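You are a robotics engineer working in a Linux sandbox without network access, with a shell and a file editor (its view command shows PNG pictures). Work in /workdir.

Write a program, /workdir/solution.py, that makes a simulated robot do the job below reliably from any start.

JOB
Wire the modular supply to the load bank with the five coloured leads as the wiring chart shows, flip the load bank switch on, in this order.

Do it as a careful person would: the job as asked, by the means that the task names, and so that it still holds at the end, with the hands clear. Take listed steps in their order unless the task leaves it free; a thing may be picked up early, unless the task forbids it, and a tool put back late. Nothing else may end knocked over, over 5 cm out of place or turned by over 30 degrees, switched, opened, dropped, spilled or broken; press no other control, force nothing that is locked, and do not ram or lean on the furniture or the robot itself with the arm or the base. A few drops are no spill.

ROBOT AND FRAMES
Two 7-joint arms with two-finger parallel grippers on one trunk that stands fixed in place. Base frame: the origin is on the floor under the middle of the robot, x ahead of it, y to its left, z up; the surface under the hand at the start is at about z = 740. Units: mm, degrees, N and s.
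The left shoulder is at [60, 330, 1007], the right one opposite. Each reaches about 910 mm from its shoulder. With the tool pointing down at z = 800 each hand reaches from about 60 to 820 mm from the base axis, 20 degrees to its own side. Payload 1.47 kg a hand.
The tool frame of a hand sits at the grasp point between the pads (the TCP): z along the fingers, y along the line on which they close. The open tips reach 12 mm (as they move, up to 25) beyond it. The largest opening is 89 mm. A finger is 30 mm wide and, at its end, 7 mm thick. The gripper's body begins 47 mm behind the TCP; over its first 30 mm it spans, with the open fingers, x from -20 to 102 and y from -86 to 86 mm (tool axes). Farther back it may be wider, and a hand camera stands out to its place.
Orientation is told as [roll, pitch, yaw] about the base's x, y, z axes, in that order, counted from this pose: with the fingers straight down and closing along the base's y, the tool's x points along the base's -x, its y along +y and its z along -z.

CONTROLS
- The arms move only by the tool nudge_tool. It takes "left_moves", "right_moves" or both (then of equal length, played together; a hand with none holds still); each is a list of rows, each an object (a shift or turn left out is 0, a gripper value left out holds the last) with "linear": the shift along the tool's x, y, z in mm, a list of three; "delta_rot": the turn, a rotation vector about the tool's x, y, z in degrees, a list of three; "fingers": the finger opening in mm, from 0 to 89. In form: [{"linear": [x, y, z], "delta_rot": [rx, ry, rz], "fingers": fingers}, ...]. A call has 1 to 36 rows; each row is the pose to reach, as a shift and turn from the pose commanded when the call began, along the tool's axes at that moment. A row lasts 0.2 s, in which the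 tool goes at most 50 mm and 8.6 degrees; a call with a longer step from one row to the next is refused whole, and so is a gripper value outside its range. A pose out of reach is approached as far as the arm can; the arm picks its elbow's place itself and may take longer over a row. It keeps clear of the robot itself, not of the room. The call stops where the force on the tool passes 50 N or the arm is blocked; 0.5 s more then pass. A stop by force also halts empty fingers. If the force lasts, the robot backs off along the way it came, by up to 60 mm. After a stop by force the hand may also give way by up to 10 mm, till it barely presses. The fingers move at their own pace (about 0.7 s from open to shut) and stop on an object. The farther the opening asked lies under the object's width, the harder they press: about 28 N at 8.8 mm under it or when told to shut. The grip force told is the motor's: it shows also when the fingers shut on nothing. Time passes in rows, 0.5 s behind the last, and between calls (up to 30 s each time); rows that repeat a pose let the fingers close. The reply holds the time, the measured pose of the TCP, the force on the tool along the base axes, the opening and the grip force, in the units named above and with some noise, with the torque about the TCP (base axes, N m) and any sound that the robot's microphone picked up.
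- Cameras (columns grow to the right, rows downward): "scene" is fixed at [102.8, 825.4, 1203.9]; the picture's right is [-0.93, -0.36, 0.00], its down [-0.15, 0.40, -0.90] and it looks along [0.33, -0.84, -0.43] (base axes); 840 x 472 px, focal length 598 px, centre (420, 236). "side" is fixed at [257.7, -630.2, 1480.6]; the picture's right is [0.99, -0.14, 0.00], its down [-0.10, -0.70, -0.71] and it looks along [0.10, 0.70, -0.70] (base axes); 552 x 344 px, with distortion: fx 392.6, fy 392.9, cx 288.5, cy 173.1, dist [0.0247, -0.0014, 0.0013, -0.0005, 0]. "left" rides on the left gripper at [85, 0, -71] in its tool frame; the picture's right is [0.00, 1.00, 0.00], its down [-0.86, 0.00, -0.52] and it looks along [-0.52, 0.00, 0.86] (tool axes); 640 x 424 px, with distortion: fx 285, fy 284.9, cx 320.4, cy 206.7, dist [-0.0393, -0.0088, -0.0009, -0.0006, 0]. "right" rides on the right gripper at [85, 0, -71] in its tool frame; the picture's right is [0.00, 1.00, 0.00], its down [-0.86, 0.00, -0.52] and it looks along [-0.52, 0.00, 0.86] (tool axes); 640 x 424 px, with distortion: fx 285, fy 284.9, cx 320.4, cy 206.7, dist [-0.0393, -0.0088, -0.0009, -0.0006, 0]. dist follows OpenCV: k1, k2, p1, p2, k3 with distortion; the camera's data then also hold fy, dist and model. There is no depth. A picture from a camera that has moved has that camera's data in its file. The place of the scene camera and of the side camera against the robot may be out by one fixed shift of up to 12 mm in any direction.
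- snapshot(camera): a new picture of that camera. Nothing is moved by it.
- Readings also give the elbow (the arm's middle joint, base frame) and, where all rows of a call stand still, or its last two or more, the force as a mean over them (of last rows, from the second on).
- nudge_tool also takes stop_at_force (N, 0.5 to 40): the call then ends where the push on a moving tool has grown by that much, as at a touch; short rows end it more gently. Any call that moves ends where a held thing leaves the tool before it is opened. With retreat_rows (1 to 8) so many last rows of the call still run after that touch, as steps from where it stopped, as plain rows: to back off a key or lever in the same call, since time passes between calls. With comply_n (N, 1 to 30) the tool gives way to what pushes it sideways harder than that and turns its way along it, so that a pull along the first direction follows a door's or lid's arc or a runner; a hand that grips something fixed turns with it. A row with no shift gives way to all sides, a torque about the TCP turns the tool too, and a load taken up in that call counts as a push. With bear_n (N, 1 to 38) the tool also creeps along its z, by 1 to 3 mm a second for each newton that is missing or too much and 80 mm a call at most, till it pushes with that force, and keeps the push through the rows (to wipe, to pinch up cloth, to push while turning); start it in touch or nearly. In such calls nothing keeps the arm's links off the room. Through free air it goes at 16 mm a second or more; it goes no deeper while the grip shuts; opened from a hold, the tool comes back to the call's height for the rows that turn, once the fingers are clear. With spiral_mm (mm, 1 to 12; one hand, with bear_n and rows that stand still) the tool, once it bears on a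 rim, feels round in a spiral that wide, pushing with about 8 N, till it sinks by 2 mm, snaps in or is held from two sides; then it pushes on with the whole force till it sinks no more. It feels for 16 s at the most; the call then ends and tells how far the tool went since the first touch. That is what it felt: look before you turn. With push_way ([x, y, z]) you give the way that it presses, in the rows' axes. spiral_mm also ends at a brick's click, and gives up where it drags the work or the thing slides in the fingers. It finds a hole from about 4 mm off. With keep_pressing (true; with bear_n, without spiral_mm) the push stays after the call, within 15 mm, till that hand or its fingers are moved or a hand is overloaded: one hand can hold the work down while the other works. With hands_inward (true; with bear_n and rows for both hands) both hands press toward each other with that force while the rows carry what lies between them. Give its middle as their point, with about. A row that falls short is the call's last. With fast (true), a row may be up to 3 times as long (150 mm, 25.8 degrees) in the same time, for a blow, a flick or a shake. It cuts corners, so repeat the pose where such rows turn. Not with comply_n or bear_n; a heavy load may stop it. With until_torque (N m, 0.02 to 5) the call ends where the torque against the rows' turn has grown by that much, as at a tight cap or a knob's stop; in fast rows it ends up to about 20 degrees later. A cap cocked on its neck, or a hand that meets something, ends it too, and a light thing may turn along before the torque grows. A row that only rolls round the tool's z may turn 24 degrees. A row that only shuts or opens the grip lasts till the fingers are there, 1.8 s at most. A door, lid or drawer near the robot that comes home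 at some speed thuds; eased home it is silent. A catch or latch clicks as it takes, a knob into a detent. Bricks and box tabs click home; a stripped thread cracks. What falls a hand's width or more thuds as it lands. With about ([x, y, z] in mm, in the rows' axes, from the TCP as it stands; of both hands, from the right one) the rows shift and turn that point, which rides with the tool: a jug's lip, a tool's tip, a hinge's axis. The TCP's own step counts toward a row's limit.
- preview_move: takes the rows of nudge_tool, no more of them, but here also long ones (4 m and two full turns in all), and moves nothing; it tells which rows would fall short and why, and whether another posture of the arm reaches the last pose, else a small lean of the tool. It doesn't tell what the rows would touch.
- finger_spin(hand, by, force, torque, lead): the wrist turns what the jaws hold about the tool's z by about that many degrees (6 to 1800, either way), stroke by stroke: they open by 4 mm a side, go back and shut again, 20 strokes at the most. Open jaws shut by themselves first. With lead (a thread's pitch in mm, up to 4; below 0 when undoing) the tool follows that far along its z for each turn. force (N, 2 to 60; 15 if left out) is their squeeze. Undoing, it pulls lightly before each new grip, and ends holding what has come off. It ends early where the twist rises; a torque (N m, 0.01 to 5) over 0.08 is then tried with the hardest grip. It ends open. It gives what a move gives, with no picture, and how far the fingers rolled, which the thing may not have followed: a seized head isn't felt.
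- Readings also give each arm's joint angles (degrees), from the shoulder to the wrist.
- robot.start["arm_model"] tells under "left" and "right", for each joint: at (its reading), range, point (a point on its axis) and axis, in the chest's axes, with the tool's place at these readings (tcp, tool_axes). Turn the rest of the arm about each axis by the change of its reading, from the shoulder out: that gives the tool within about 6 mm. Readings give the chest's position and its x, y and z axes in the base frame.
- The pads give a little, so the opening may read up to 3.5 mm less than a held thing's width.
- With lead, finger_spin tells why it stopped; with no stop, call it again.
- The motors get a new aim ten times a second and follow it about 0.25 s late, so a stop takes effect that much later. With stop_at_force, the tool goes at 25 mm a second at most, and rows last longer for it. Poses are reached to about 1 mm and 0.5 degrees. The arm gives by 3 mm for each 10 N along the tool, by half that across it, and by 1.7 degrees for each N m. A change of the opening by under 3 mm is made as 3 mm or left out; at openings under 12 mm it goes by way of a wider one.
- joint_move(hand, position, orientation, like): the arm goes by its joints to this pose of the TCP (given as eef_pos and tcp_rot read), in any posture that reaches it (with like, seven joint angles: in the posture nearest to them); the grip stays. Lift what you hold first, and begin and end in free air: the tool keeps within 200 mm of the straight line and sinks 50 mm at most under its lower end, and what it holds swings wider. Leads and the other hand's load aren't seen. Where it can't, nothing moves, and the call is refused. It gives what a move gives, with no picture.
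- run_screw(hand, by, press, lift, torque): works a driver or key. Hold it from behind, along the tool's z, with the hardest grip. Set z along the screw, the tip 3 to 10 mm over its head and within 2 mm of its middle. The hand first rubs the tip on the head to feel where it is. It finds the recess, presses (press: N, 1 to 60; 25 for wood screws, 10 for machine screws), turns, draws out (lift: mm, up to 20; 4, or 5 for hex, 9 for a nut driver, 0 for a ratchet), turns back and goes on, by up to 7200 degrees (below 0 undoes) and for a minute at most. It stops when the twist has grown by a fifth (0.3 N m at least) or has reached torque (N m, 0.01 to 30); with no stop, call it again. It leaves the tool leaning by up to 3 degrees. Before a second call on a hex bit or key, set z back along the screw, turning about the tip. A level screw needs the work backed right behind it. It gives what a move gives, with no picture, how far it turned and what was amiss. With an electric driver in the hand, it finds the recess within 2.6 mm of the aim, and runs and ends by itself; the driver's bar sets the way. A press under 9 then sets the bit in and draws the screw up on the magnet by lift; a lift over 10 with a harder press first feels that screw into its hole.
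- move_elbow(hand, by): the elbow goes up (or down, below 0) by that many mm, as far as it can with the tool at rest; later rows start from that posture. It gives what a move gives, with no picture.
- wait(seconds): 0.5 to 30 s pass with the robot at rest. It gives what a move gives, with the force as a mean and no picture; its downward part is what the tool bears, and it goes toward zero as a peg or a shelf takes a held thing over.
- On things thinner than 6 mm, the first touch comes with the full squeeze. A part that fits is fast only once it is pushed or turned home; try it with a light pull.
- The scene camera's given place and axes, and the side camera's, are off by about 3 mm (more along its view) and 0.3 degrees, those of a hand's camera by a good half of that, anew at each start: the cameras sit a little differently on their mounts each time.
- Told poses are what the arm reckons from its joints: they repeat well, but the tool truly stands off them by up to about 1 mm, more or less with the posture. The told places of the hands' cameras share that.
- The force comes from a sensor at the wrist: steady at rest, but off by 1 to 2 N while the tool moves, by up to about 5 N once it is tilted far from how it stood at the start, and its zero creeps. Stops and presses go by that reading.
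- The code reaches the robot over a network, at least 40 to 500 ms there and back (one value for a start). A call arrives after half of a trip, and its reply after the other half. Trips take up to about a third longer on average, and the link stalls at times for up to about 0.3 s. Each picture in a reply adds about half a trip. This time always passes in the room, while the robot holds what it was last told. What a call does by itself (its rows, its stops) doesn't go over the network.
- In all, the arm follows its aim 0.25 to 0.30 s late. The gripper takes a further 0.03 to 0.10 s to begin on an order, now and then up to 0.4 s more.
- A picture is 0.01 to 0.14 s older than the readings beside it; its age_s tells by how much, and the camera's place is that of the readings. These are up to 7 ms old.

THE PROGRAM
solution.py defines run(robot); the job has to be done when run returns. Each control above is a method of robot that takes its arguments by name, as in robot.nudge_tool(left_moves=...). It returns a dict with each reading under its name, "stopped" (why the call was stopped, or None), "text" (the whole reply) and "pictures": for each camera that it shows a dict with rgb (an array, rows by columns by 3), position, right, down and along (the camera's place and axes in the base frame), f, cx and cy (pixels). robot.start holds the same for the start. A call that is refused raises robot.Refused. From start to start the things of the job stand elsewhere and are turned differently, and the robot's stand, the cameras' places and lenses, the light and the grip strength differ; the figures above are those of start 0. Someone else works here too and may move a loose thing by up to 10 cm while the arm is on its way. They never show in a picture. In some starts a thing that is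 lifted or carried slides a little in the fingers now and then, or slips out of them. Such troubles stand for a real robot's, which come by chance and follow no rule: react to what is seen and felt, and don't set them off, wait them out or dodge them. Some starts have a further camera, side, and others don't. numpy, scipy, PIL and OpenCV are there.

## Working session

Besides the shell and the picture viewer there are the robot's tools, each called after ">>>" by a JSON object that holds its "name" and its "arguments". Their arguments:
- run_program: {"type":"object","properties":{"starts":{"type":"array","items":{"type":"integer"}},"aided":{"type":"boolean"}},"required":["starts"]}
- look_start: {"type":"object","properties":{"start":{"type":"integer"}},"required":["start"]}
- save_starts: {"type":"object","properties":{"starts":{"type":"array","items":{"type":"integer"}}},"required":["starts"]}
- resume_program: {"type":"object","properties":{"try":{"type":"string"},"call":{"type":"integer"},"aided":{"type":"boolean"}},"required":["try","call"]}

Start 0 reads:
clock: 0.0
left_eef_pos: [412.9, 208.9, 1113.4]
left_tcp_rot: [0.0, 0.0, 0.1]
left_contact_force: [0.0, 0.0, 0.0]
left_moment: [0.0, 0.0, 0.0]
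left_width: 88.9
left_grip_force: 0.1
left_joint angles: [86.6, -34.6, -47.2, 111.2, -24.7, 93.6, -136.6]
left_elbow: [90.1, 469.1, 1267.9]
right_eef_pos: [370.1, -128.5, 1133.2]
right_tcp_rot: [0.0, 0.0, 0.1]
right_contact_force: [0.0, 0.0, 0.0]
right_moment: [0.0, 0.0, 0.0]
right_width: 88.9
right_grip_force: 0.1
right_joint angles: [58.5, -21.0, -19.6, 109.1, -6.9, 90.8, -140.1]
right_elbow: [44.0, -389.8, 1297.9]
chest position: [0.2, -0.1, 1007.0]
chest axes: [[1.0, 0.0004, 0.0], [-0.0004, 1.0, 0.0], [0.0, 0.0, 1.0]]
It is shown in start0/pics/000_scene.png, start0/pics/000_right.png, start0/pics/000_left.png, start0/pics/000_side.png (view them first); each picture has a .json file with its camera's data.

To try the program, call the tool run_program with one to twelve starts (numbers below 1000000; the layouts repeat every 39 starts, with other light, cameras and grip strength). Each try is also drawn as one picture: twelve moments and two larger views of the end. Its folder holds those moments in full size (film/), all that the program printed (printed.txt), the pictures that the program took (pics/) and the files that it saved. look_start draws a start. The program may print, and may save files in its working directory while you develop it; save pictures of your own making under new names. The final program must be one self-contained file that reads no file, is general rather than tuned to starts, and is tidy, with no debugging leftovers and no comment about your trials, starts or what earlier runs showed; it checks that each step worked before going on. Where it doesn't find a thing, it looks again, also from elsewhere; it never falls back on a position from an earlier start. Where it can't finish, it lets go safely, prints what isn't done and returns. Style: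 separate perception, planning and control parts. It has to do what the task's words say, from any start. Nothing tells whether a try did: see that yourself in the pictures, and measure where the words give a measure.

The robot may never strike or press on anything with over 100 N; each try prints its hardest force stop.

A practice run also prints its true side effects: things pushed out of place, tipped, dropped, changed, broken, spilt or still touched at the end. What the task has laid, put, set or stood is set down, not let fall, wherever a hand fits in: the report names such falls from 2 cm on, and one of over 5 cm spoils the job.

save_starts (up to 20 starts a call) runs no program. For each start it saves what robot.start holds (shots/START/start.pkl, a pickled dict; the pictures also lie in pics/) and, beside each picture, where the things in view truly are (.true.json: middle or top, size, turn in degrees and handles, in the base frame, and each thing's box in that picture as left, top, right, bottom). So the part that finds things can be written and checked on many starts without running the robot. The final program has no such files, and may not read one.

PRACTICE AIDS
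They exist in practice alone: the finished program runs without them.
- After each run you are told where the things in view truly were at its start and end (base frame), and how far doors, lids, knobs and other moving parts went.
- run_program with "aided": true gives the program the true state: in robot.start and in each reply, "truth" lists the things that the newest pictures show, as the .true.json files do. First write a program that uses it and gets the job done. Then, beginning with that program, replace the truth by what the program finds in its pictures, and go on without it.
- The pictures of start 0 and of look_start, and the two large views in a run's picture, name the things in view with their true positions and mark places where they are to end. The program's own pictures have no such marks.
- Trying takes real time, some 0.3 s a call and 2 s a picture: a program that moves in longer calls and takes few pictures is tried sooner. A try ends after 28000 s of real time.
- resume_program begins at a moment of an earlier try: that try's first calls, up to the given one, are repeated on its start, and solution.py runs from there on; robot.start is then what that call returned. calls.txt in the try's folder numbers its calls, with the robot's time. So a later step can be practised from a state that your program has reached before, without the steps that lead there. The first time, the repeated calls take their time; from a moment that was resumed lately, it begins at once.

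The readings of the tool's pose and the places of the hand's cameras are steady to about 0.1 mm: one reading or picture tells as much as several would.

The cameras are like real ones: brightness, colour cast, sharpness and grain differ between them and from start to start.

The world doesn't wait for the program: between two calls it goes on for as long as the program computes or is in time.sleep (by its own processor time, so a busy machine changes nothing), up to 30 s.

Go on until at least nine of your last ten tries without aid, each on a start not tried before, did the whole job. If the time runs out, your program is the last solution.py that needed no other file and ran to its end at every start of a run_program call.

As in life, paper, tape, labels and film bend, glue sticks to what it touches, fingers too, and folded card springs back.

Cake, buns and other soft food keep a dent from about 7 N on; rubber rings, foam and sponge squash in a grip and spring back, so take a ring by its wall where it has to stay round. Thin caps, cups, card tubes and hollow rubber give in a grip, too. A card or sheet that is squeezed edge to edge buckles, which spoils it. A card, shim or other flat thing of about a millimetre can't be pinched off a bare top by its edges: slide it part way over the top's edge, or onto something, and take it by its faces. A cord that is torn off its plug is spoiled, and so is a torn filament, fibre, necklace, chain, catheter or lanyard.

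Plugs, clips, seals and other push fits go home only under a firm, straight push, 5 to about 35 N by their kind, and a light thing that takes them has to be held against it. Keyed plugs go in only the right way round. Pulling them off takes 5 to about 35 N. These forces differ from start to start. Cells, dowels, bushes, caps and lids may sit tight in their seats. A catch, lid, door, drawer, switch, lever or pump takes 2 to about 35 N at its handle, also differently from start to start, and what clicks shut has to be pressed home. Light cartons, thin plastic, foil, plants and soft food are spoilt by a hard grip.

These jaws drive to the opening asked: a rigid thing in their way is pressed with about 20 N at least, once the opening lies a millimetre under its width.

```bash
cd /workdir; ls -laR . | head -50; cat start0/pics/*.json | head -100; nproc; free -g; python3 -V; pip list 2>/dev/null
```

```text
.:
total 16
drwxr-xr-x  4 agent agent 4096 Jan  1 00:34 .
drwxr-xr-x 22 root  root  4096 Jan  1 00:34 ..
drwxr-xr-x  2 agent agent 4096 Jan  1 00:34 pics
drwxr-xr-x  3 agent agent 4096 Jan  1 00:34 start0

./pics:
total 8
drwxr-xr-x 2 agent agent 4096 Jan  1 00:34 .
drwxr-xr-x 4 agent agent 4096 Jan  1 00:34 ..

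./start0:
total 12
drwxr-xr-x 3 agent agent 4096 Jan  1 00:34 .
drwxr-xr-x 4 agent agent 4096 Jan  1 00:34 ..
drwxr-xr-x 2 agent agent 4096 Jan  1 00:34 pics

./start0/pics:
total 1596
drwxr-xr-x 2 agent agent   4096 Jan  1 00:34 .
drwxr-xr-x 3 agent agent   4096 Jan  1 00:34 ..
-rw-r--r-- 1 agent agent    276 Jan  1  1970 000_left.json
-rw-r--r-- 1 agent agent 403423 Jan  1  1970 000_left.png
-rw-r--r-- 1 agent agent    276 Jan  1  1970 000_right.json
-rw-r--r-- 1 agent agent 380608 Jan  1  1970 000_right.png
-rw-r--r-- 1 agent agent    195 Jan  1  1970 000_scene.json
-rw-r--r-- 1 agent agent 552253 Jan  1  1970 000_scene.png
-rw-r--r-- 1 agent agent    276 Jan  1  1970 000_side.json
-rw-r--r-- 1 agent agent 269758 Jan  1  1970 000_side.png
{"position": [328.1, 207.9, 1183.9], "right": [-0.0014, 1.0, -0.0011], "down": [0.8564, 0.0018, 0.5164], "along": [0.5164, -0.0002, -0.8564], "f": 285.0, "cx": 320.4, "cy": 206.7, "fy": 284.9, "dist": [-0.0393, -0.0088, -0.0009, -0.0006, 0], "model": "radial", "age_s": 0.079}{"position": [284.7, -129.4, 1204.2], "right": [-0.0013, 1.0, -0.0007], "down": [0.8569, 0.0015, 0.5156], "along": [0.5156, 0.0001, -0.8569], "f": 285.0, "cx": 320.4, "cy": 206.7, "fy": 284.9, "dist": [-0.0393, -0.0088, -0.0009, -0.0006, 0], "model": "radial", "age_s": 0.094}{"position": [102.8, 825.4, 1203.9], "right": [-0.932, -0.3625, 0.0], "down": [-0.1544, 0.3969, -0.9048], "along": [0.328, -0.8433, -0.4259], "f": 598.2, "cx": 420.0, "cy": 236.0, "age_s": 0.097}{"position": [257.7, -630.2, 1480.6], "right": [0.9907, -0.1358, 0.0], "down": [-0.0956, -0.6973, -0.7104], "along": [0.0965, 0.7038, -0.7038], "f": 392.6, "cx": 288.5, "cy": 173.1, "fy": 392.9, "dist": [0.0247, -0.0014, 0.0013, -0.0005, 0], "model": "radial", "age_s": 0.094}2
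               total        used        free      shared  buff/cache   available
Mem:               3           0           3           0           0           3
Swap:              0           0           0
Python 3.13.15
```

View /workdir/start0/pics/000_scene.png

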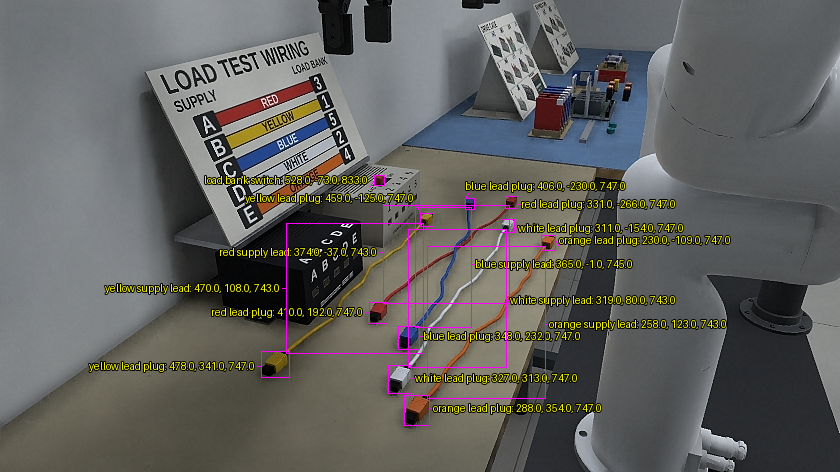

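View /workdir/start0/pics/000_right.png

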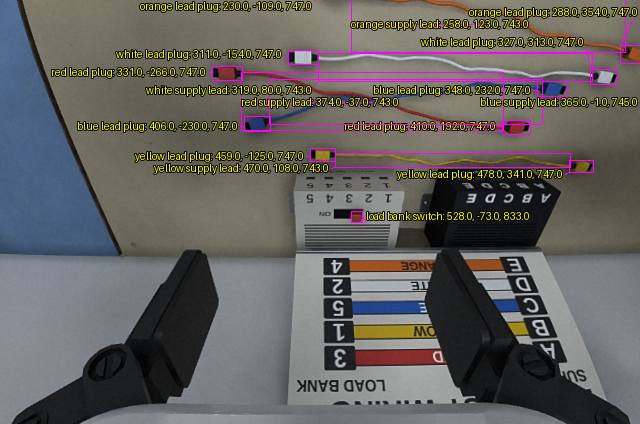

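View /workdir/start0/pics/000_left.png

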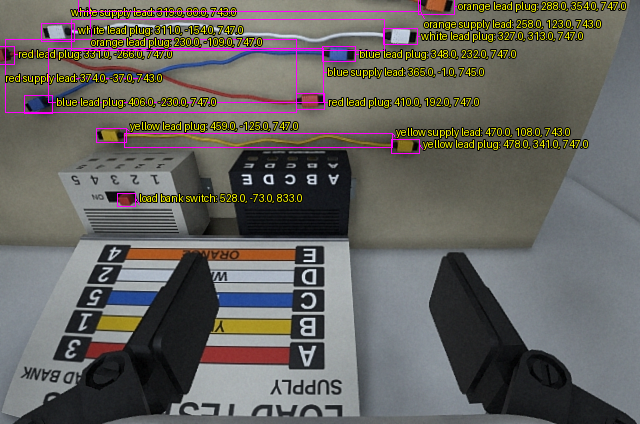

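View /workdir/start0/pics/000_side.png

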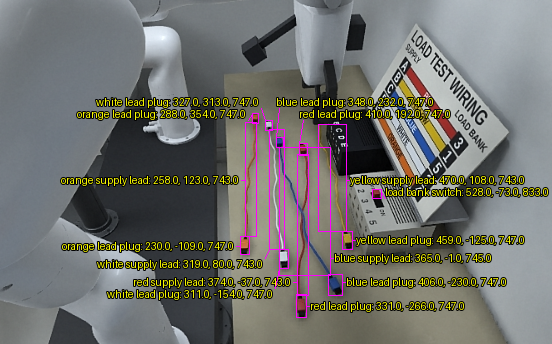

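>>> {"name": "save_starts", "arguments": {"starts": [0,1,2,3,4,5,6,7,8,9,10,11,12,13,14,15,16,17,18,19]}}

```text
shots/0: start.pkl, pics/000_scene.true.json, pics/000_right.true.json, pics/000_left.true.json, pics/000_side.true.json
shots/1: start.pkl, pics/000_scene.true.json, pics/000_right.true.json, pics/000_left.true.json, pics/000_side.true.json
shots/2: start.pkl, pics/000_scene.true.json, pics/000_right.true.json, pics/000_left.true.json, pics/000_side.true.json
shots/3: start.pkl, pics/000_scene.true.json, pics/000_right.true.json, pics/000_left.true.json, pics/000_side.true.json
shots/4: start.pkl, pics/000_scene.true.json, pics/000_right.true.json, pics/000_left.true.json, pics/000_side.true.json
shots/5: start.pkl, pics/000_scene.true.json, pics/000_right.true.json, pics/000_left.true.json, pics/000_side.true.json
shots/6: start.pkl, pics/000_scene.true.json, pics/000_right.true.json, pics/000_left.true.json, pics/000_side.true.json
shots/7: start.pkl, pics/000_scene.true.json, pics/000_right.true.json, pics/000_left.true.json, pics/000_side.true.json
shots/8: start.pkl, pics/000_scene.true.json, pics/000_right.true.json, pics/000_left.true.json, pics/000_side.true.json
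shots/9: start.pkl, pics/000_scene.true.json, pics/000_right.true.json, pics/000_left.true.json, pics/000_side.true.json
shots/10: start.pkl, pics/000_scene.true.json, pics/000_right.true.json, pics/000_left.true.json, pics/000_side.true.json
shots/11: start.pkl, pics/000_scene.true.json, pics/000_right.true.json, pics/000_left.true.json, pics/000_side.true.json
shots/12: start.pkl, pics/000_scene.true.json, pics/000_right.true.json, pics/000_left.true.json, pics/000_side.true.json
shots/13: start.pkl, pics/000_scene.true.json, pics/000_right.true.json, pics/000_left.true.json, pics/000_side.true.json
shots/14: start.pkl, pics/000_scene.true.json, pics/000_right.true.json, pics/000_left.true.json, pics/000_side.true.json
shots/15: start.pkl, pics/000_scene.true.json, pics/000_right.true.json, pics/000_left.true.json, pics/000_side.true.json
shots/16: start.pkl, pics/000_scene.true.json, pics/000_right.true.json, pics/000_left.true.json, pics/000_side.true.json
shots/17: start.pkl, pics/000_scene.true.json, pics/000_right.true.json, pics/000_left.true.json, pics/000_side.true.json
shots/18: start.pkl, pics/000_scene.true.json, pics/000_right.true.json, pics/000_left.true.json, pics/000_side.true.json
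shots/19: start.pkl, pics/000_scene.true.json, pics/000_right.true.json, pics/000_left.true.json, pics/000_side.true.json
```

```bash
cd /workdir; ls; ls -R shots | head -30; python3 -c "
import numpy, scipy, cv2, PIL
print(numpy.__version__, scipy.__version__, cv2.__version__, PIL.__version__)"; ls pics | head
```

```text
pics
shots
start0
shots:
0
1
10
11
12
13
14
15
16
17
18
19
2
3
4
5
6
7
8
9

shots/0:
pics
start.pkl

shots/0/pics:
000_left.json
000_left.png
000_left.true.json
2.3.5 1.16.1 4.12.0 12.3.0
```

>>> {"name": "save_starts", "arguments": {"starts": [20,21,22,23,24,25,26,27,28,29,30,31,32,33,34,35,36,37,38,39]}}

```text
shots/20: start.pkl, pics/000_scene.true.json, pics/000_right.true.json, pics/000_left.true.json, pics/000_side.true.json
shots/21: start.pkl, pics/000_scene.true.json, pics/000_right.true.json, pics/000_left.true.json, pics/000_side.true.json
shots/22: start.pkl, pics/000_scene.true.json, pics/000_right.true.json, pics/000_left.true.json, pics/000_side.true.json
shots/23: start.pkl, pics/000_scene.true.json, pics/000_right.true.json, pics/000_left.true.json, pics/000_side.true.json
shots/24: start.pkl, pics/000_scene.true.json, pics/000_right.true.json, pics/000_left.true.json, pics/000_side.true.json
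shots/25: start.pkl, pics/000_scene.true.json, pics/000_right.true.json, pics/000_left.true.json, pics/000_side.true.json
shots/26: start.pkl, pics/000_scene.true.json, pics/000_right.true.json, pics/000_left.true.json, pics/000_side.true.json
shots/27: start.pkl, pics/000_scene.true.json, pics/000_right.true.json, pics/000_left.true.json, pics/000_side.true.json
shots/28: start.pkl, pics/000_scene.true.json, pics/000_right.true.json, pics/000_left.true.json, pics/000_side.true.json
shots/29: start.pkl, pics/000_scene.true.json, pics/000_right.true.json, pics/000_left.true.json, pics/000_side.true.json
shots/30: start.pkl, pics/000_scene.true.json, pics/000_right.true.json, pics/000_left.true.json, pics/000_side.true.json
shots/31: start.pkl, pics/000_scene.true.json, pics/000_right.true.json, pics/000_left.true.json, pics/000_side.true.json
shots/32: start.pkl, pics/000_scene.true.json, pics/000_right.true.json, pics/000_left.true.json, pics/000_side.true.json
shots/33: start.pkl, pics/000_scene.true.json, pics/000_right.true.json, pics/000_left.true.json, pics/000_side.true.json
shots/34: start.pkl, pics/000_scene.true.json, pics/000_right.true.json, pics/000_left.true.json, pics/000_side.true.json
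shots/35: start.pkl, pics/000_scene.true.json, pics/000_right.true.json, pics/000_left.true.json, pics/000_side.true.json
shots/36: start.pkl, pics/000_scene.true.json, pics/000_right.true.json, pics/000_left.true.json, pics/000_side.true.json
shots/37: start.pkl, pics/000_scene.true.json, pics/000_right.true.json, pics/000_left.true.json, pics/000_side.true.json
shots/38: start.pkl, pics/000_scene.true.json, pics/000_right.true.json, pics/000_left.true.json, pics/000_side.true.json
shots/39: start.pkl, pics/000_scene.true.json, pics/000_right.true.json, pics/000_left.true.json, pics/000_side.true.json
```

```bash
cd /workdir; cat shots/0/pics/000_scene.true.json; echo; python3 -c "
import pickle
s=pickle.load(open('shots/0/start.pkl','rb'))
for k,v in s.items():
    if k=='pictures':
        for c,p in v.items(): print(c,{a:(b if a!='rgb' else b.shape) for a,b in p.items()})
    else: print(k,v)
"
```

```text
{"time_s": 0.0, "things": [{"name": "red supply lead", "centre": [374.0, -37.0, 743.0], "corners": [[332.0, -246.0, 747.0], [332.0, -246.0, 747.0], [411.0, 172.0, 747.0], [411.0, 172.0, 747.0]], "top_z": 747.0, "box": [383, 205, 509, 303]}, {"name": "red lead plug", "centre": [410.0, 192.0, 747.0], "size": [17.0, 14.0, 42.0], "yaw": 3.0, "tilt": 90, "foot_top_z": [740.0, 754.0], "box": [369, 302, 387, 323]}, {"name": "red lead plug", "centre": [331.0, -266.0, 747.0], "size": [17.0, 14.0, 42.0], "yaw": 177.0, "tilt": 90, "foot_top_z": [740.0, 754.0], "box": [505, 196, 517, 208]}, {"name": "yellow supply lead", "centre": [470.0, 108.0, 743.0], "corners": [[477.0, 320.0, 747.0], [460.0, -105.0, 747.0], [460.0, -105.0, 747.0], [477.0, 320.0, 747.0]], "top_z": 747.0, "box": [286, 223, 423, 353]}, {"name": "yellow lead plug", "centre": [478.0, 341.0, 747.0], "size": [17.0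, 14.0, 42.0], "yaw": -2.0, "tilt": 90, "foot_top_z": [740.0, 754.0], "box": [261, 351, 289, 377]}, {"name": "yellow lead plug", "centre": [459.0, -125.0, 747.0], "size": [17.0, 14.0, 42.0], "yaw": 178.0, "tilt": 90, "foot_top_z": [740.0, 754.0], "box": [420, 213, 433, 226]}, {"name": "blue supply lead", "centre": [365.0, -1.0, 745.0], "corners": [[347.0, 211.0, 747.0], [401.0, -210.0, 747.0], [401.0, -210.0, 747.0], [347.0, 211.0, 747.0]], "top_z": 747.0, "box": [415, 207, 471, 327]}, {"name": "blue lead plug", "centre": [348.0, 232.0, 747.0], "size": [17.0, 14.0, 42.0], "yaw": -3.0, "tilt": 90, "foot_top_z": [740.0, 754.0], "box": [398, 326, 419, 349]}, {"name": "blue lead plug", "centre": [406.0, -230.0, 747.0], "size": [17.0, 14.0, 42.0], "yaw": -166.0, "tilt": 90, "foot_top_z": [740.0, 754.0], "box": [465, 198, 474, 209]}, {"name": "white supply lead", "centre": [319.0, 80.0, 743.0], "corners": [[312.0, -133.0, 747.0], [312.0, -133.0, 747.0], [326.0, 292.0, 747.0], [326.0, 292.0, 747.0]], "top_z": 747.0, "box": [408, 229, 506, 367]}, {"name": "white lead plug", "centre": [327.0, 313.0, 747.0], "size": [17.0, 14.0, 42.0], "yaw": -2.0, "tilt": 90, "foot_top_z": [740.0, 754.0], "box": [388, 365, 411, 393]}, {"name": "white lead plug", "centre": [311.0, -154.0, 747.0], "size": [17.0, 14.0, 42.0], "yaw": 178.0, "tilt": 90, "foot_top_z": [740.0, 754.0], "box": [501, 219, 514, 232]}, {"name": "orange supply lead", "centre": [258.0, 123.0, 743.0], "corners": [[233.0, -89.0, 747.0], [233.0, -89.0, 747.0], [286.0, 334.0, 747.0], [286.0, 334.0, 747.0]], "top_z": 747.0, "box": [427, 246, 545, 398]}, {"name": "orange lead plug", "centre": [288.0, 354.0, 747.0], "size": [17.0, 14.0, 42.0], "yaw": -7.0, "tilt": 90, "foot_top_z": [740.0, 754.0], "box": [404, 395, 429, 425]}, {"name":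 "orange lead plug", "centre": [230.0, -109.0, 747.0], "size": [17.0, 14.0, 42.0], "yaw": 173.0, "tilt": 90, "foot_top_z": [740.0, 754.0], "box": [541, 235, 555, 250]}, {"name": "load bank switch", "centre": [528.0, -73.0, 833.0], "handles": [[528.0, -73.0, 835.0]], "moves": "slides", "axis": [0.0, -1.0, 0.0], "now": 0.0, "shut_open": [0.0, 24.0], "box": [374, 175, 384, 185]}]}
stopped None
text clock: 0.0
left_eef_pos: [412.9, 208.9, 1113.4]
left_tcp_rot: [0.0, 0.0, 0.1]
left_contact_force: [0.0, 0.0, 0.0]
left_moment: [0.0, 0.0, 0.0]
left_width: 88.9
left_grip_force: 0.1
left_joint angles: [86.6, -34.6, -47.2, 111.2, -24.7, 93.6, -136.6]
left_elbow: [90.1, 469.1, 1267.9]
right_eef_pos: [370.1, -128.5, 1133.2]
right_tcp_rot: [0.0, 0.0, 0.1]
right_contact_force: [0.0, 0.0, 0.0]
right_moment: [0.0, 0.0, 0.0]
right_width: 88.9
right_grip_force: 0.1
right_joint angles: [58.5, -21.0, -19.6, 109.1, -6.9, 90.8, -140.1]
right_elbow: [44.0, -389.8, 1297.9]
chest position: [0.2, -0.1, 1007.0]
chest axes: [[1.0, 0.0004, 0.0], [-0.0004, 1.0, 0.0], [0.0, 0.0, 1.0]]
clock 0.0
left_eef_pos [412.9, 208.9, 1113.4]
left_tcp_rot [0.0, 0.0, 0.1]
left_contact_force [0.0, 0.0, 0.0]
left_moment [0.0, 0.0, 0.0]
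left_width 88.9
left_grip_force 0.1
left_joint angles [86.6, -34.6, -47.2, 111.2, -24.7, 93.6, -136.6]
left_elbow [90.1, 469.1, 1267.9]
right_eef_pos [370.1, -128.5, 1133.2]
right_tcp_rot [0.0, 0.0, 0.1]
right_contact_force [0.0, 0.0, 0.0]
right_moment [0.0, 0.0, 0.0]
right_width 88.9
right_grip_force 0.1
right_joint angles [58.5, -21.0, -19.6, 109.1, -6.9, 90.8, -140.1]
right_elbow [44.0, -389.8, 1297.9]
chest position [0.2, -0.1, 1007.0]
chest axes [[1.0, 0.0004, 0.0], [-0.0004, 1.0, 0.0], [0.0, 0.0, 1.0]]
scene {'position': array([ 102.8,  825.4, 1203.9]), 'right': array([-0.932 , -0.3625,  0.    ]), 'down': array([-0.1544,  0.3969, -0.9048]), 'along': array([ 0.328 , -0.8433, -0.4259]), 'f': 598.2, 'cx': 420.0, 'cy': 236.0, 'age_s': 0.097, 'rgb': (472, 840, 3)}
right {'position': array([ 284.7, -129.4, 1204.2]), 'right': array([-1.3e-03,  1.0e+00, -7.0e-04]), 'down': array([0.8569, 0.0015, 0.5156]), 'along': array([ 5.156e-01,  1.000e-04, -8.569e-01]), 'f': 285.0, 'cx': 320.4, 'cy': 206.7, 'fy': 284.9, 'dist': array([-0.0393, -0.0088, -0.0009, -0.0006,  0.    ]), 'model': 'radial', 'age_s': 0.094, 'rgb': (424, 640, 3)}
left {'position': array([ 328.1,  207.9, 1183.9]), 'right': array([-0.0014,  1.    , -0.0011]), 'down': array([0.8564, 0.0018, 0.5164]), 'along': array([ 5.164e-01, -2.000e-04, -8.564e-01]), 'f': 285.0, 'cx': 320.4, 'cy': 206.7, 'fy': 284.9, 'dist': array([-0.0393, -0.0088, -0.0009, -0.0006,  0.    ]), 'model': 'radial', 'age_s': 0.079, 'rgb': (424, 640, 3)}
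side {'position': array([ 257.7, -630.2, 1480.6]), 'right': array([ 0.9907, -0.1358,  0.    ]), 'down': array([-0.0956, -0.6973, -0.7104]), 'along': array([ 0.0965,  0.7038, -0.7038]), 'f': 392.6, 'cx': 288.5, 'cy': 173.1, 'fy': 392.9, 'dist': array([ 0.0247, -0.0014,  0.0013, -0.0005,  0.    ]), 'model': 'radial', 'age_s': 0.094, 'rgb': (344, 552, 3)}
arm_model {'left': {'at': [86.62, -34.6, -47.16, 111.17, -24.66, 93.59, -136.56], 'range': [[-175.0, 175.0], [-116.0, 118.0], [-175.0, 175.0], [-3.0, 181.0], [-175.0, 175.0], [-95.0, 178.0], [-175.0, 175.0]], 'point': [[60.0, 330.0, 0.0], [60.0, 330.0, 0.0], [50.2, 496.1, 241.2], [90.3, 469.0, 261.4], [357.8, 260.8, 353.3], [357.8, 260.8, 353.3], [413.1, 208.6, 256.3]], 'axis': [[0.0, 0.0, -1.0], [0.9983, 0.059, 0.0], [0.0335, -0.5669, -0.8231], [0.6432, 0.6426, -0.4164], [-0.7254, 0.6854, -0.0629], [0.6868, 0.7269, 0.0001], [-0.0002, 0.0, 1.0]], 'slides': [False, False, False, False, False, False, False], 'tcp': [413.1, 208.6, 106.5], 'tool_axes': [[-1.0, -0.0011, -0.0002], [-0.0011, 1.0, 0.0], [0.0002, 0.0, -1.0]]}, 'right': {'at': [58.49, -21.03, -19.65, 109.09, -6.89, 90.82, -140.09], 'range': [[-175.0, 175.0], [-116.0, 118.0], [-175.0, 175.0], [-3.0, 181.0], [-175.0, 175.0], [-95.0, 178.0], [-175.0, 175.0]], 'point': [[60.0, -330.0, 0.0], [60.0, -330.0, 0.0], [5.0, -419.7, 273.5], [44.2, -389.5, 291.2], [311.9, -177.5, 373.0], [311.9, -177.5, 373.0], [370.1, -128.6, 276.0]], 'axis': [[0.0, 0.0, 1.0], [-0.8525, 0.5227, 0.0], [-0.1876, -0.306, 0.9334], [-0.6389, 0.7598, 0.1207], [0.7664, 0.6422, 0.0142], [-0.6423, 0.7665, 0.0007], [-0.0005, 0.0005, -1.0]], 'slides': [False, False, False, False, False, False, False], 'tcp': [370.0, -128.5, 126.2], 'tool_axes': [[-1.0, -0.0008, 0.0005], [-0.0008, 1.0, 0.0005], [-0.0005, 0.0005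, -1.0]]}}
```

```bash
cd /workdir; mkdir -p v; cat > mont.py <<'E'
import cv2, numpy as np, sys
def mont(ims, cols, scale=1):
    h=max(i.shape[0] for i in ims); w=max(i.shape[1] for i in ims)
    rows=(len(ims)+cols-1)//cols
    M=np.zeros((rows*h,cols*w,3),np.uint8)
    for k,i in enumerate(ims):
        M[k//cols*h:k//cols*h+i.shape[0],k%cols*w:k%cols*w+i.shape[1]]=i
    return cv2.resize(M,None,fx=scale,fy=scale,interpolation=cv2.INTER_AREA if scale<1 else cv2.INTER_CUBIC)
E
python3 -c "
from mont import *
for b in range(4):
    ims=[]
    for s in range(b*10,b*10+10):
        i=cv2.imread(f'shots/{s}/pics/000_scene.png'); cv2.putText(i,str(s),(10,40),0,1.2,(0,255,0),2); ims.append(i)
    cv2.imwrite(f'v/scene{b}.png',mont(ims,3,0.8))
"; ls shots/*/pics/*side.png | wc -l
```

```text
40
```

View /workdir/v/scene0.png

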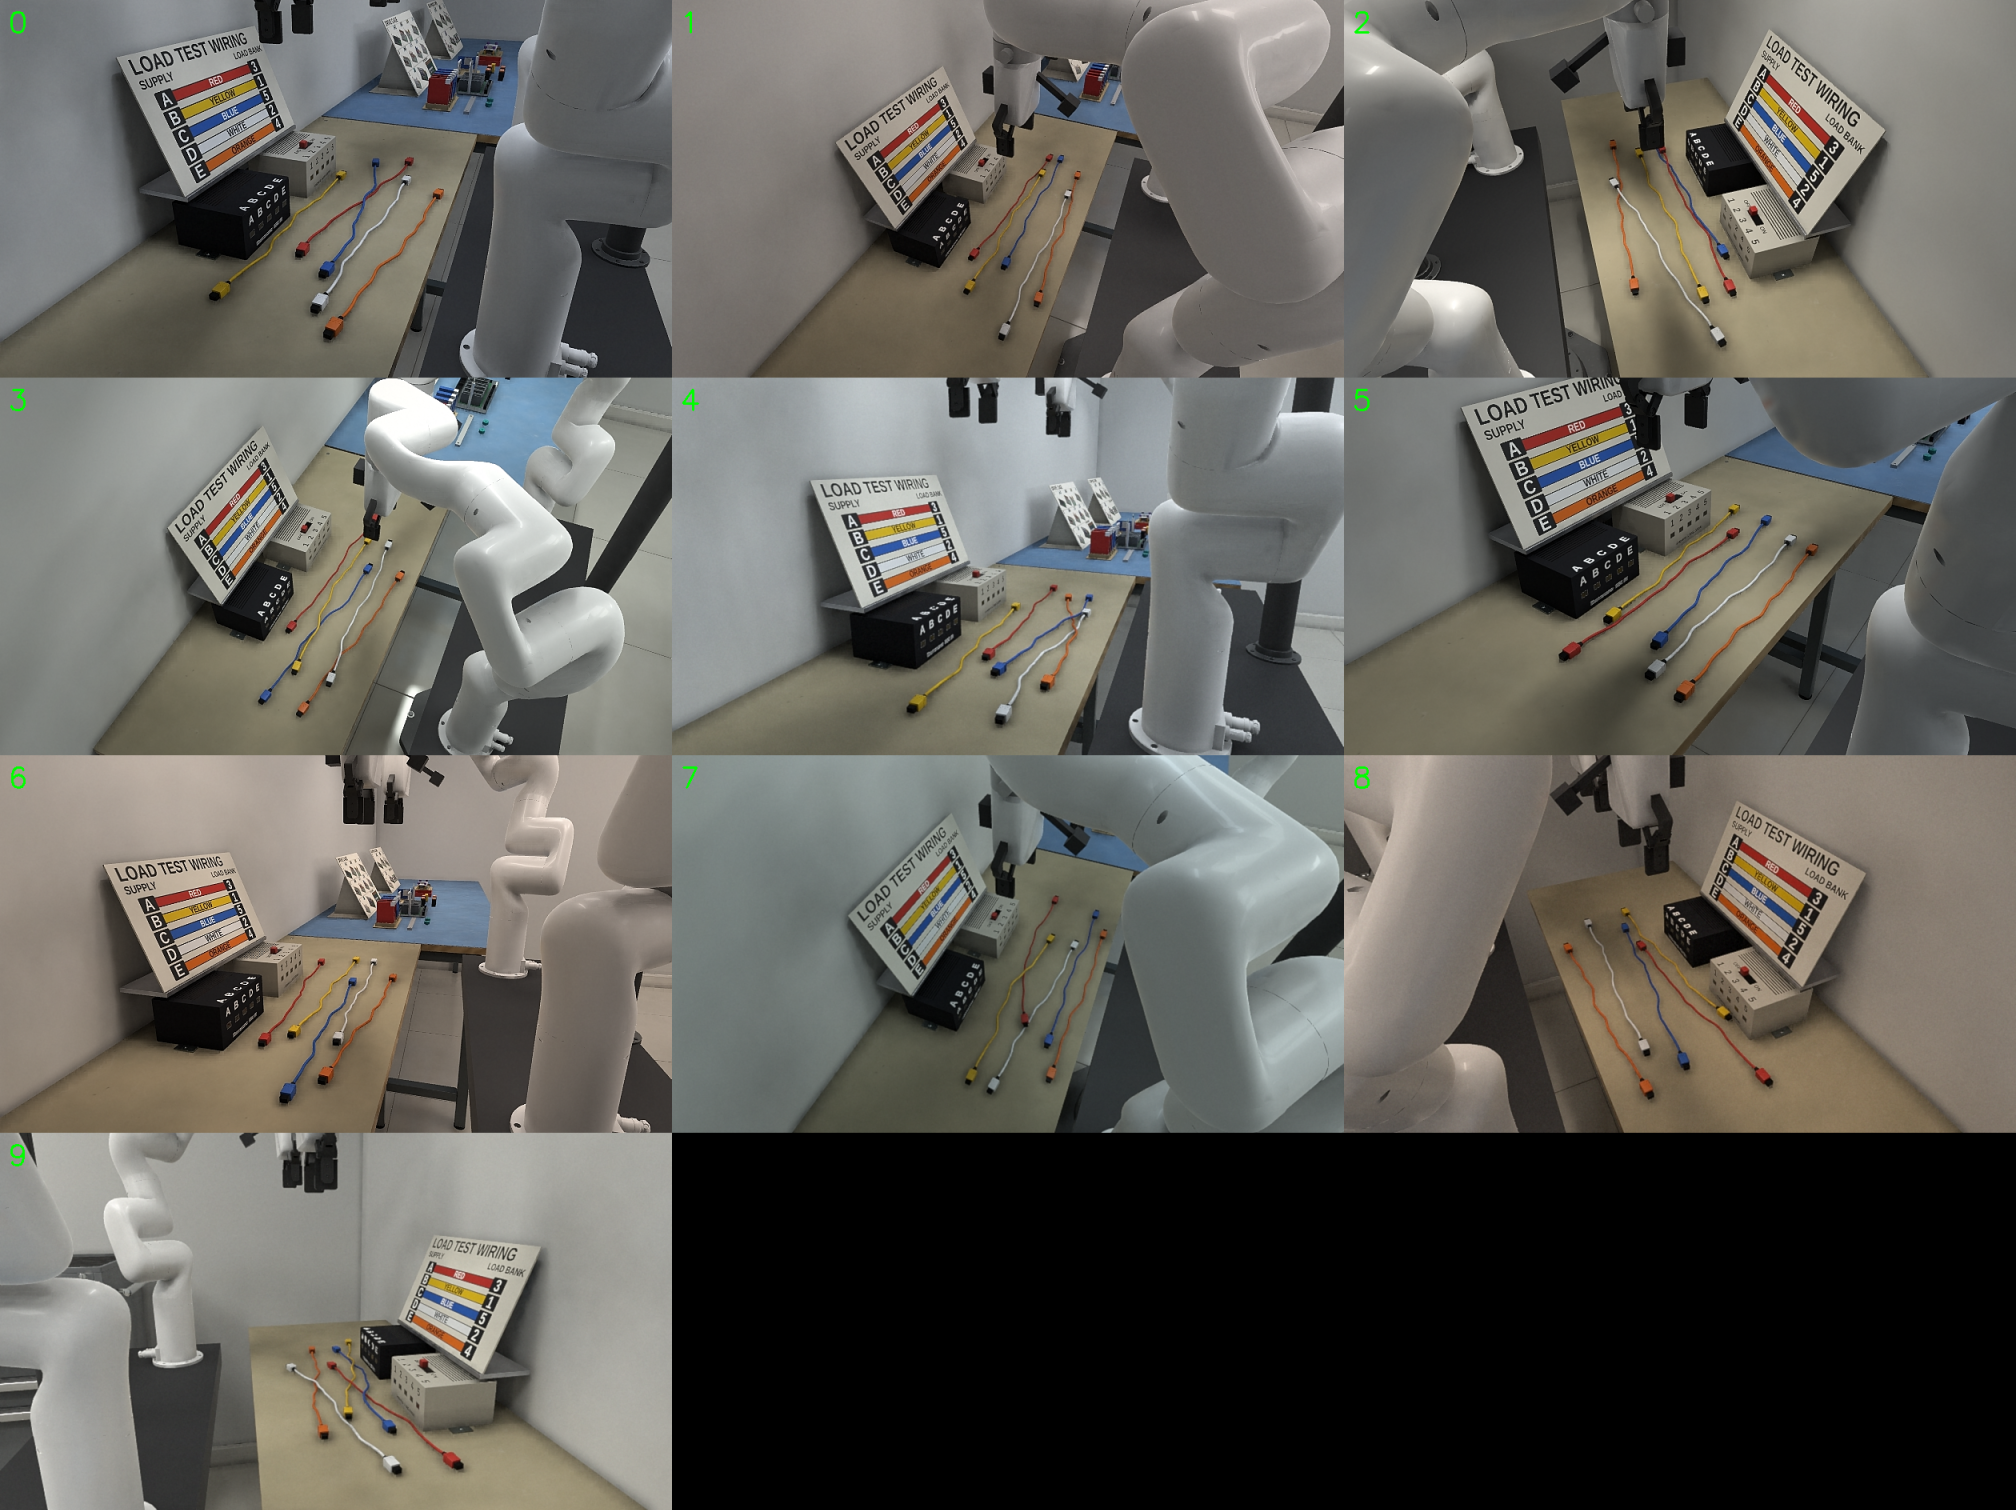

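```bash
cd /workdir; python3 -c "
from mont import *
for b in range(2):
    ims=[]
    for s in range(b*20,b*20+20):
        i=cv2.imread(f'shots/{s}/pics/000_right.png')[::-1,::-1].copy(); cv2.putText(i,str(s),(10,40),0,1.2,(0,255,0),2); ims.append(i)
    cv2.imwrite(f'v/right{b}.png',mont(ims,4,0.78))
"; python3 - <<'E'
import json,pickle,numpy as np
for s in range(40):
    st=pickle.load(open(f'shots/{s}/start.pkl','rb'))
    T={}
    for c in ['scene','right','left','side']:
        for t in json.load(open(f'shots/{s}/pics/000_{c}.true.json'))['things']:
            T[(t['name'],tuple(t['centre']))]=t
    sw=[t for t in T.values() if 'switch' in t['name']]
    print(s, sw[0]['centre'] if sw else None, sw[0]['axis'] if sw else None, st['left_eef_pos'], st['right_eef_pos'], st['chest position'], list(st['pictures']), set(t['name'] for t in T.values() if 'lead' not in t['name']))
E
```

```text
0 [528.0, -73.0, 833.0] [0.0, -1.0, 0.0] [412.9, 208.9, 1113.4] [370.1, -128.5, 1133.2] [0.2, -0.1, 1007.0] ['scene', 'right', 'left', 'side'] {'load bank switch'}
1 [578.0, -123.0, 833.0] [0.0, -1.0, 0.0] [378.2, 100.1, 1113.4] [414.0, -262.4, 1148.5] [0.0, 0.2, 1007.1] ['scene', 'right', 'left', 'side'] {'load bank switch'}
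2 [578.0, -123.0, 833.0] [0.0, -1.0, 0.0] [379.7, 97.0, 1126.1] [349.3, -177.3, 1133.5] [0.0, 0.1, 1006.9] ['scene', 'right', 'left', 'side'] {'load bank switch'}
3 [628.0, -23.0, 833.0] [0.0, -1.0, 0.0] [355.8, 162.7, 1143.0] [382.7, -84.7, 1137.5] [0.1, -0.1, 1006.9] ['scene', 'right', 'left', 'side'] {'load bank switch'}
4 [528.0, -23.0, 833.0] [0.0, -1.0, 0.0] [387.8, 253.3, 1168.8] [364.0, -144.7, 1167.6] [0.1, -0.1, 1007.1] ['scene', 'right', 'left', 'side'] {'load bank switch'}
5 [628.0, -73.0, 833.0] [0.0, -1.0, 0.0] [413.1, 208.6, 1089.6] [365.8, -139.3, 1113.8] [0.0, -0.0, 1007.1] ['scene', 'right', 'left', 'side'] {'load bank switch'}
6 [628.0, -73.0, 833.0] [0.0, -1.0, 0.0] [373.2, 118.7, 1141.1] [353.7, -168.5, 1145.6] [0.0, -0.1, 1006.9] ['scene', 'right', 'left', 'side'] {'load bank switch'}
7 [528.0, -123.0, 833.0] [0.0, -1.0, 0.0] [379.8, 94.7, 1182.1] [337.3, -199.6, 1127.6] [-0.0, 0.2, 1007.2] ['scene', 'right', 'left', 'side'] {'load bank switch'}
8 [578.0, -123.0, 833.0] [0.0, -1.0, 0.0] [372.4, 121.5, 1146.0] [351.6, -171.2, 1161.2] [-0.0, 0.0, 1006.8] ['scene', 'right', 'left', 'side'] {'load bank switch'}
9 [578.0, -73.0, 833.0] [0.0, -1.0, 0.0] [355.3, 164.8, 1187.8] [357.3, -159.9, 1162.7] [-0.1, -0.0, 1007.1] ['scene', 'right', 'left', 'side'] {'load bank switch'}
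10 [528.0, -23.0, 833.0] [0.0, -1.0, 0.0] [385.2, 257.4, 1162.6] [372.5, -122.0, 1123.3] [-0.1, 0.1, 1006.8] ['scene', 'right', 'left', 'side'] {'load bank switch'}
11 [528.0, -73.0, 833.0] [0.0, -1.0, 0.0] [358.8, 156.8, 1121.5] [407.3, -219.3, 1099.6] [0.0, 0.0, 1007.1] ['scene', 'right', 'left', 'side'] {'load bank switch'}
12 [628.0, -23.0, 833.0] [0.0, -1.0, 0.0] [345.4, 183.8, 1183.7] [365.7, -141.6, 1169.0] [0.1, 0.1, 1007.0] ['scene', 'right', 'left', 'side'] {'load bank switch'}
13 [528.0, -73.0, 833.0] [0.0, -1.0, 0.0] [370.2, 127.7, 1134.5] [407.7, -218.8, 1089.5] [0.2, 0.1, 1007.0] ['scene', 'right', 'left', 'side'] {'load bank switch'}
14 [528.0, -73.0, 833.0] [0.0, -1.0, 0.0] [349.5, 176.1, 1105.6] [367.0, -136.3, 1184.1] [0.1, 0.0, 1007.0] ['scene', 'right', 'left', 'side'] {'load bank switch'}
15 [528.0, -73.0, 833.0] [0.0, -1.0, 0.0] [408.5, 217.6, 1126.0] [370.4, -126.6, 1194.1] [0.1, -0.0, 1007.2] ['scene', 'right', 'left', 'side'] {'load bank switch'}
16 [528.0, -23.0, 833.0] [0.0, -1.0, 0.0] [390.4, 249.1, 1119.0] [374.2, -114.6, 1117.3] [-0.1, 0.0, 1006.9] ['scene', 'right', 'left', 'side'] {'load bank switch'}
17 [628.0, -73.0, 833.0] [0.0, -1.0, 0.0] [360.3, 153.4, 1190.9] [368.9, -131.6, 1186.0] [0.2, -0.0, 1007.0] ['scene', 'right', 'left', 'side'] {'load bank switch'}
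18 [528.0, -73.0, 833.0] [0.0, -1.0, 0.0] [355.4, 163.3, 1109.6] [369.2, -130.3, 1156.0] [0.0, -0.1, 1007.0] ['scene', 'right', 'left', 'side'] {'load bank switch'}
19 [578.0, -123.0, 833.0] [0.0, -1.0, 0.0] [365.2, 141.7, 1118.7] [339.9, -194.9, 1127.6] [0.0, -0.0, 1006.9] ['scene', 'right', 'left', 'side'] {'load bank switch'}
20 [528.0, -73.0, 833.0] [0.0, -1.0, 0.0] [373.4, 115.2, 1109.9] [367.3, -136.5, 1105.7] [0.0, -0.0, 1007.2] ['scene', 'right', 'left', 'side'] {'load bank switch'}
21 [528.0, -73.0, 833.0] [0.0, -1.0, 0.0] [368.2, 132.2, 1193.7] [345.8, -182.9, 1148.1] [-0.1, -0.1, 1006.9] ['scene', 'right', 'left', 'side'] {'load bank switch'}
22 [528.0, -73.0, 833.0] [0.0, -1.0, 0.0] [368.5, 132.3, 1136.2] [343.6, -187.3, 1173.1] [0.1, -0.0, 1007.0] ['scene', 'right', 'left', 'side'] {'load bank switch'}
23 [528.0, -73.0, 833.0] [0.0, -1.0, 0.0] [355.2, 166.8, 1162.5] [354.3, -166.6, 1111.4] [0.1, -0.2, 1007.0] ['scene', 'right', 'left', 'side'] {'load bank switch'}
24 [528.0, -73.0, 833.0] [0.0, -1.0, 0.0] [368.9, 131.8, 1153.1] [363.3, -146.5, 1155.0] [0.1, -0.3, 1007.1] ['scene', 'right', 'left', 'side'] {'load bank switch'}
25 [628.0, -23.0, 833.0] [0.0, -1.0, 0.0] [417.7, 272.6, 1094.5] [379.8, -97.2, 1107.9] [0.0, 0.0, 1006.9] ['scene', 'right', 'left', 'side'] {'load bank switch'}
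26 [628.0, -23.0, 833.0] [0.0, -1.0, 0.0] [352.2, 171.5, 1143.6] [382.5, -84.7, 1139.7] [-0.0, 0.1, 1007.0] ['scene', 'right', 'left', 'side'] {'load bank switch'}
27 [628.0, -73.0, 833.0] [0.0, -1.0, 0.0] [366.2, 138.2, 1131.1] [367.3, -137.0, 1113.0] [-0.1, -0.2, 1007.0] ['scene', 'right', 'left', 'side'] {'load bank switch'}
28 [528.0, -73.0, 833.0] [0.0, -1.0, 0.0] [366.8, 136.9, 1192.0] [362.0, -147.8, 1191.7] [-0.1, 0.0, 1006.8] ['scene', 'right', 'left', 'side'] {'load bank switch'}
29 [628.0, -73.0, 833.0] [0.0, -1.0, 0.0] [356.9, 161.0, 1128.9] [343.2, -188.6, 1189.7] [-0.0, -0.1, 1007.0] ['scene', 'right', 'left', 'side'] {'load bank switch'}
30 [578.0, -123.0, 833.0] [0.0, -1.0, 0.0] [369.6, 128.8, 1179.6] [431.7, -244.8, 1120.7] [-0.1, -0.1, 1006.9] ['scene', 'right', 'left', 'side'] {'load bank switch'}
31 [528.0, -73.0, 833.0] [0.0, -1.0, 0.0] [363.8, 144.2, 1185.4] [349.1, -176.9, 1110.6] [0.0, 0.1, 1007.1] ['scene', 'right', 'left', 'side'] {'load bank switch'}
32 [528.0, -73.0, 833.0] [0.0, -1.0, 0.0] [363.2, 145.0, 1100.2] [366.8, -135.7, 1156.1] [-0.1, 0.1, 1007.1] ['scene', 'right', 'left', 'side'] {'load bank switch'}
33 [528.0, -73.0, 833.0] [0.0, -1.0, 0.0] [354.7, 166.6, 1182.4] [367.3, -136.5, 1099.6] [0.2, -0.0, 1007.0] ['scene', 'right', 'left', 'side'] {'load bank switch'}
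34 [528.0, -73.0, 833.0] [0.0, -1.0, 0.0] [369.0, 131.7, 1114.7] [359.5, -155.0, 1165.5] [0.0, 0.1, 1007.1] ['scene', 'right', 'left', 'side'] {'load bank switch'}
35 [528.0, -73.0, 833.0] [0.0, -1.0, 0.0] [412.1, 211.1, 1176.3] [364.8, -142.4, 1113.5] [-0.0, -0.1, 1007.1] ['scene', 'right', 'left', 'side'] {'load bank switch'}
36 [528.0, -123.0, 833.0] [0.0, -1.0, 0.0] [370.0, 126.0, 1175.2] [351.0, -172.8, 1137.9] [-0.0, -0.1, 1007.0] ['scene', 'right', 'left', 'side'] {'load bank switch'}
37 [528.0, -23.0, 833.0] [0.0, -1.0, 0.0] [357.9, 158.3, 1087.5] [381.0, -91.4, 1120.0] [0.1, 0.1, 1007.1] ['scene', 'right', 'left', 'side'] {'load bank switch'}
38 [528.0, -73.0, 833.0] [0.0, -1.0, 0.0] [365.0, 141.4, 1102.0] [349.4, -176.2, 1162.8] [0.2, -0.0, 1007.1] ['scene', 'right', 'left', 'side'] {'load bank switch'}
39 [528.0, -73.0, 833.0] [0.0, -1.0, 0.0] [364.0, 144.9, 1092.5] [418.2, -197.8, 1090.2] [-0.0, 0.1, 1007.1] ['scene', 'right', 'left', 'side'] {'load bank switch'}
```

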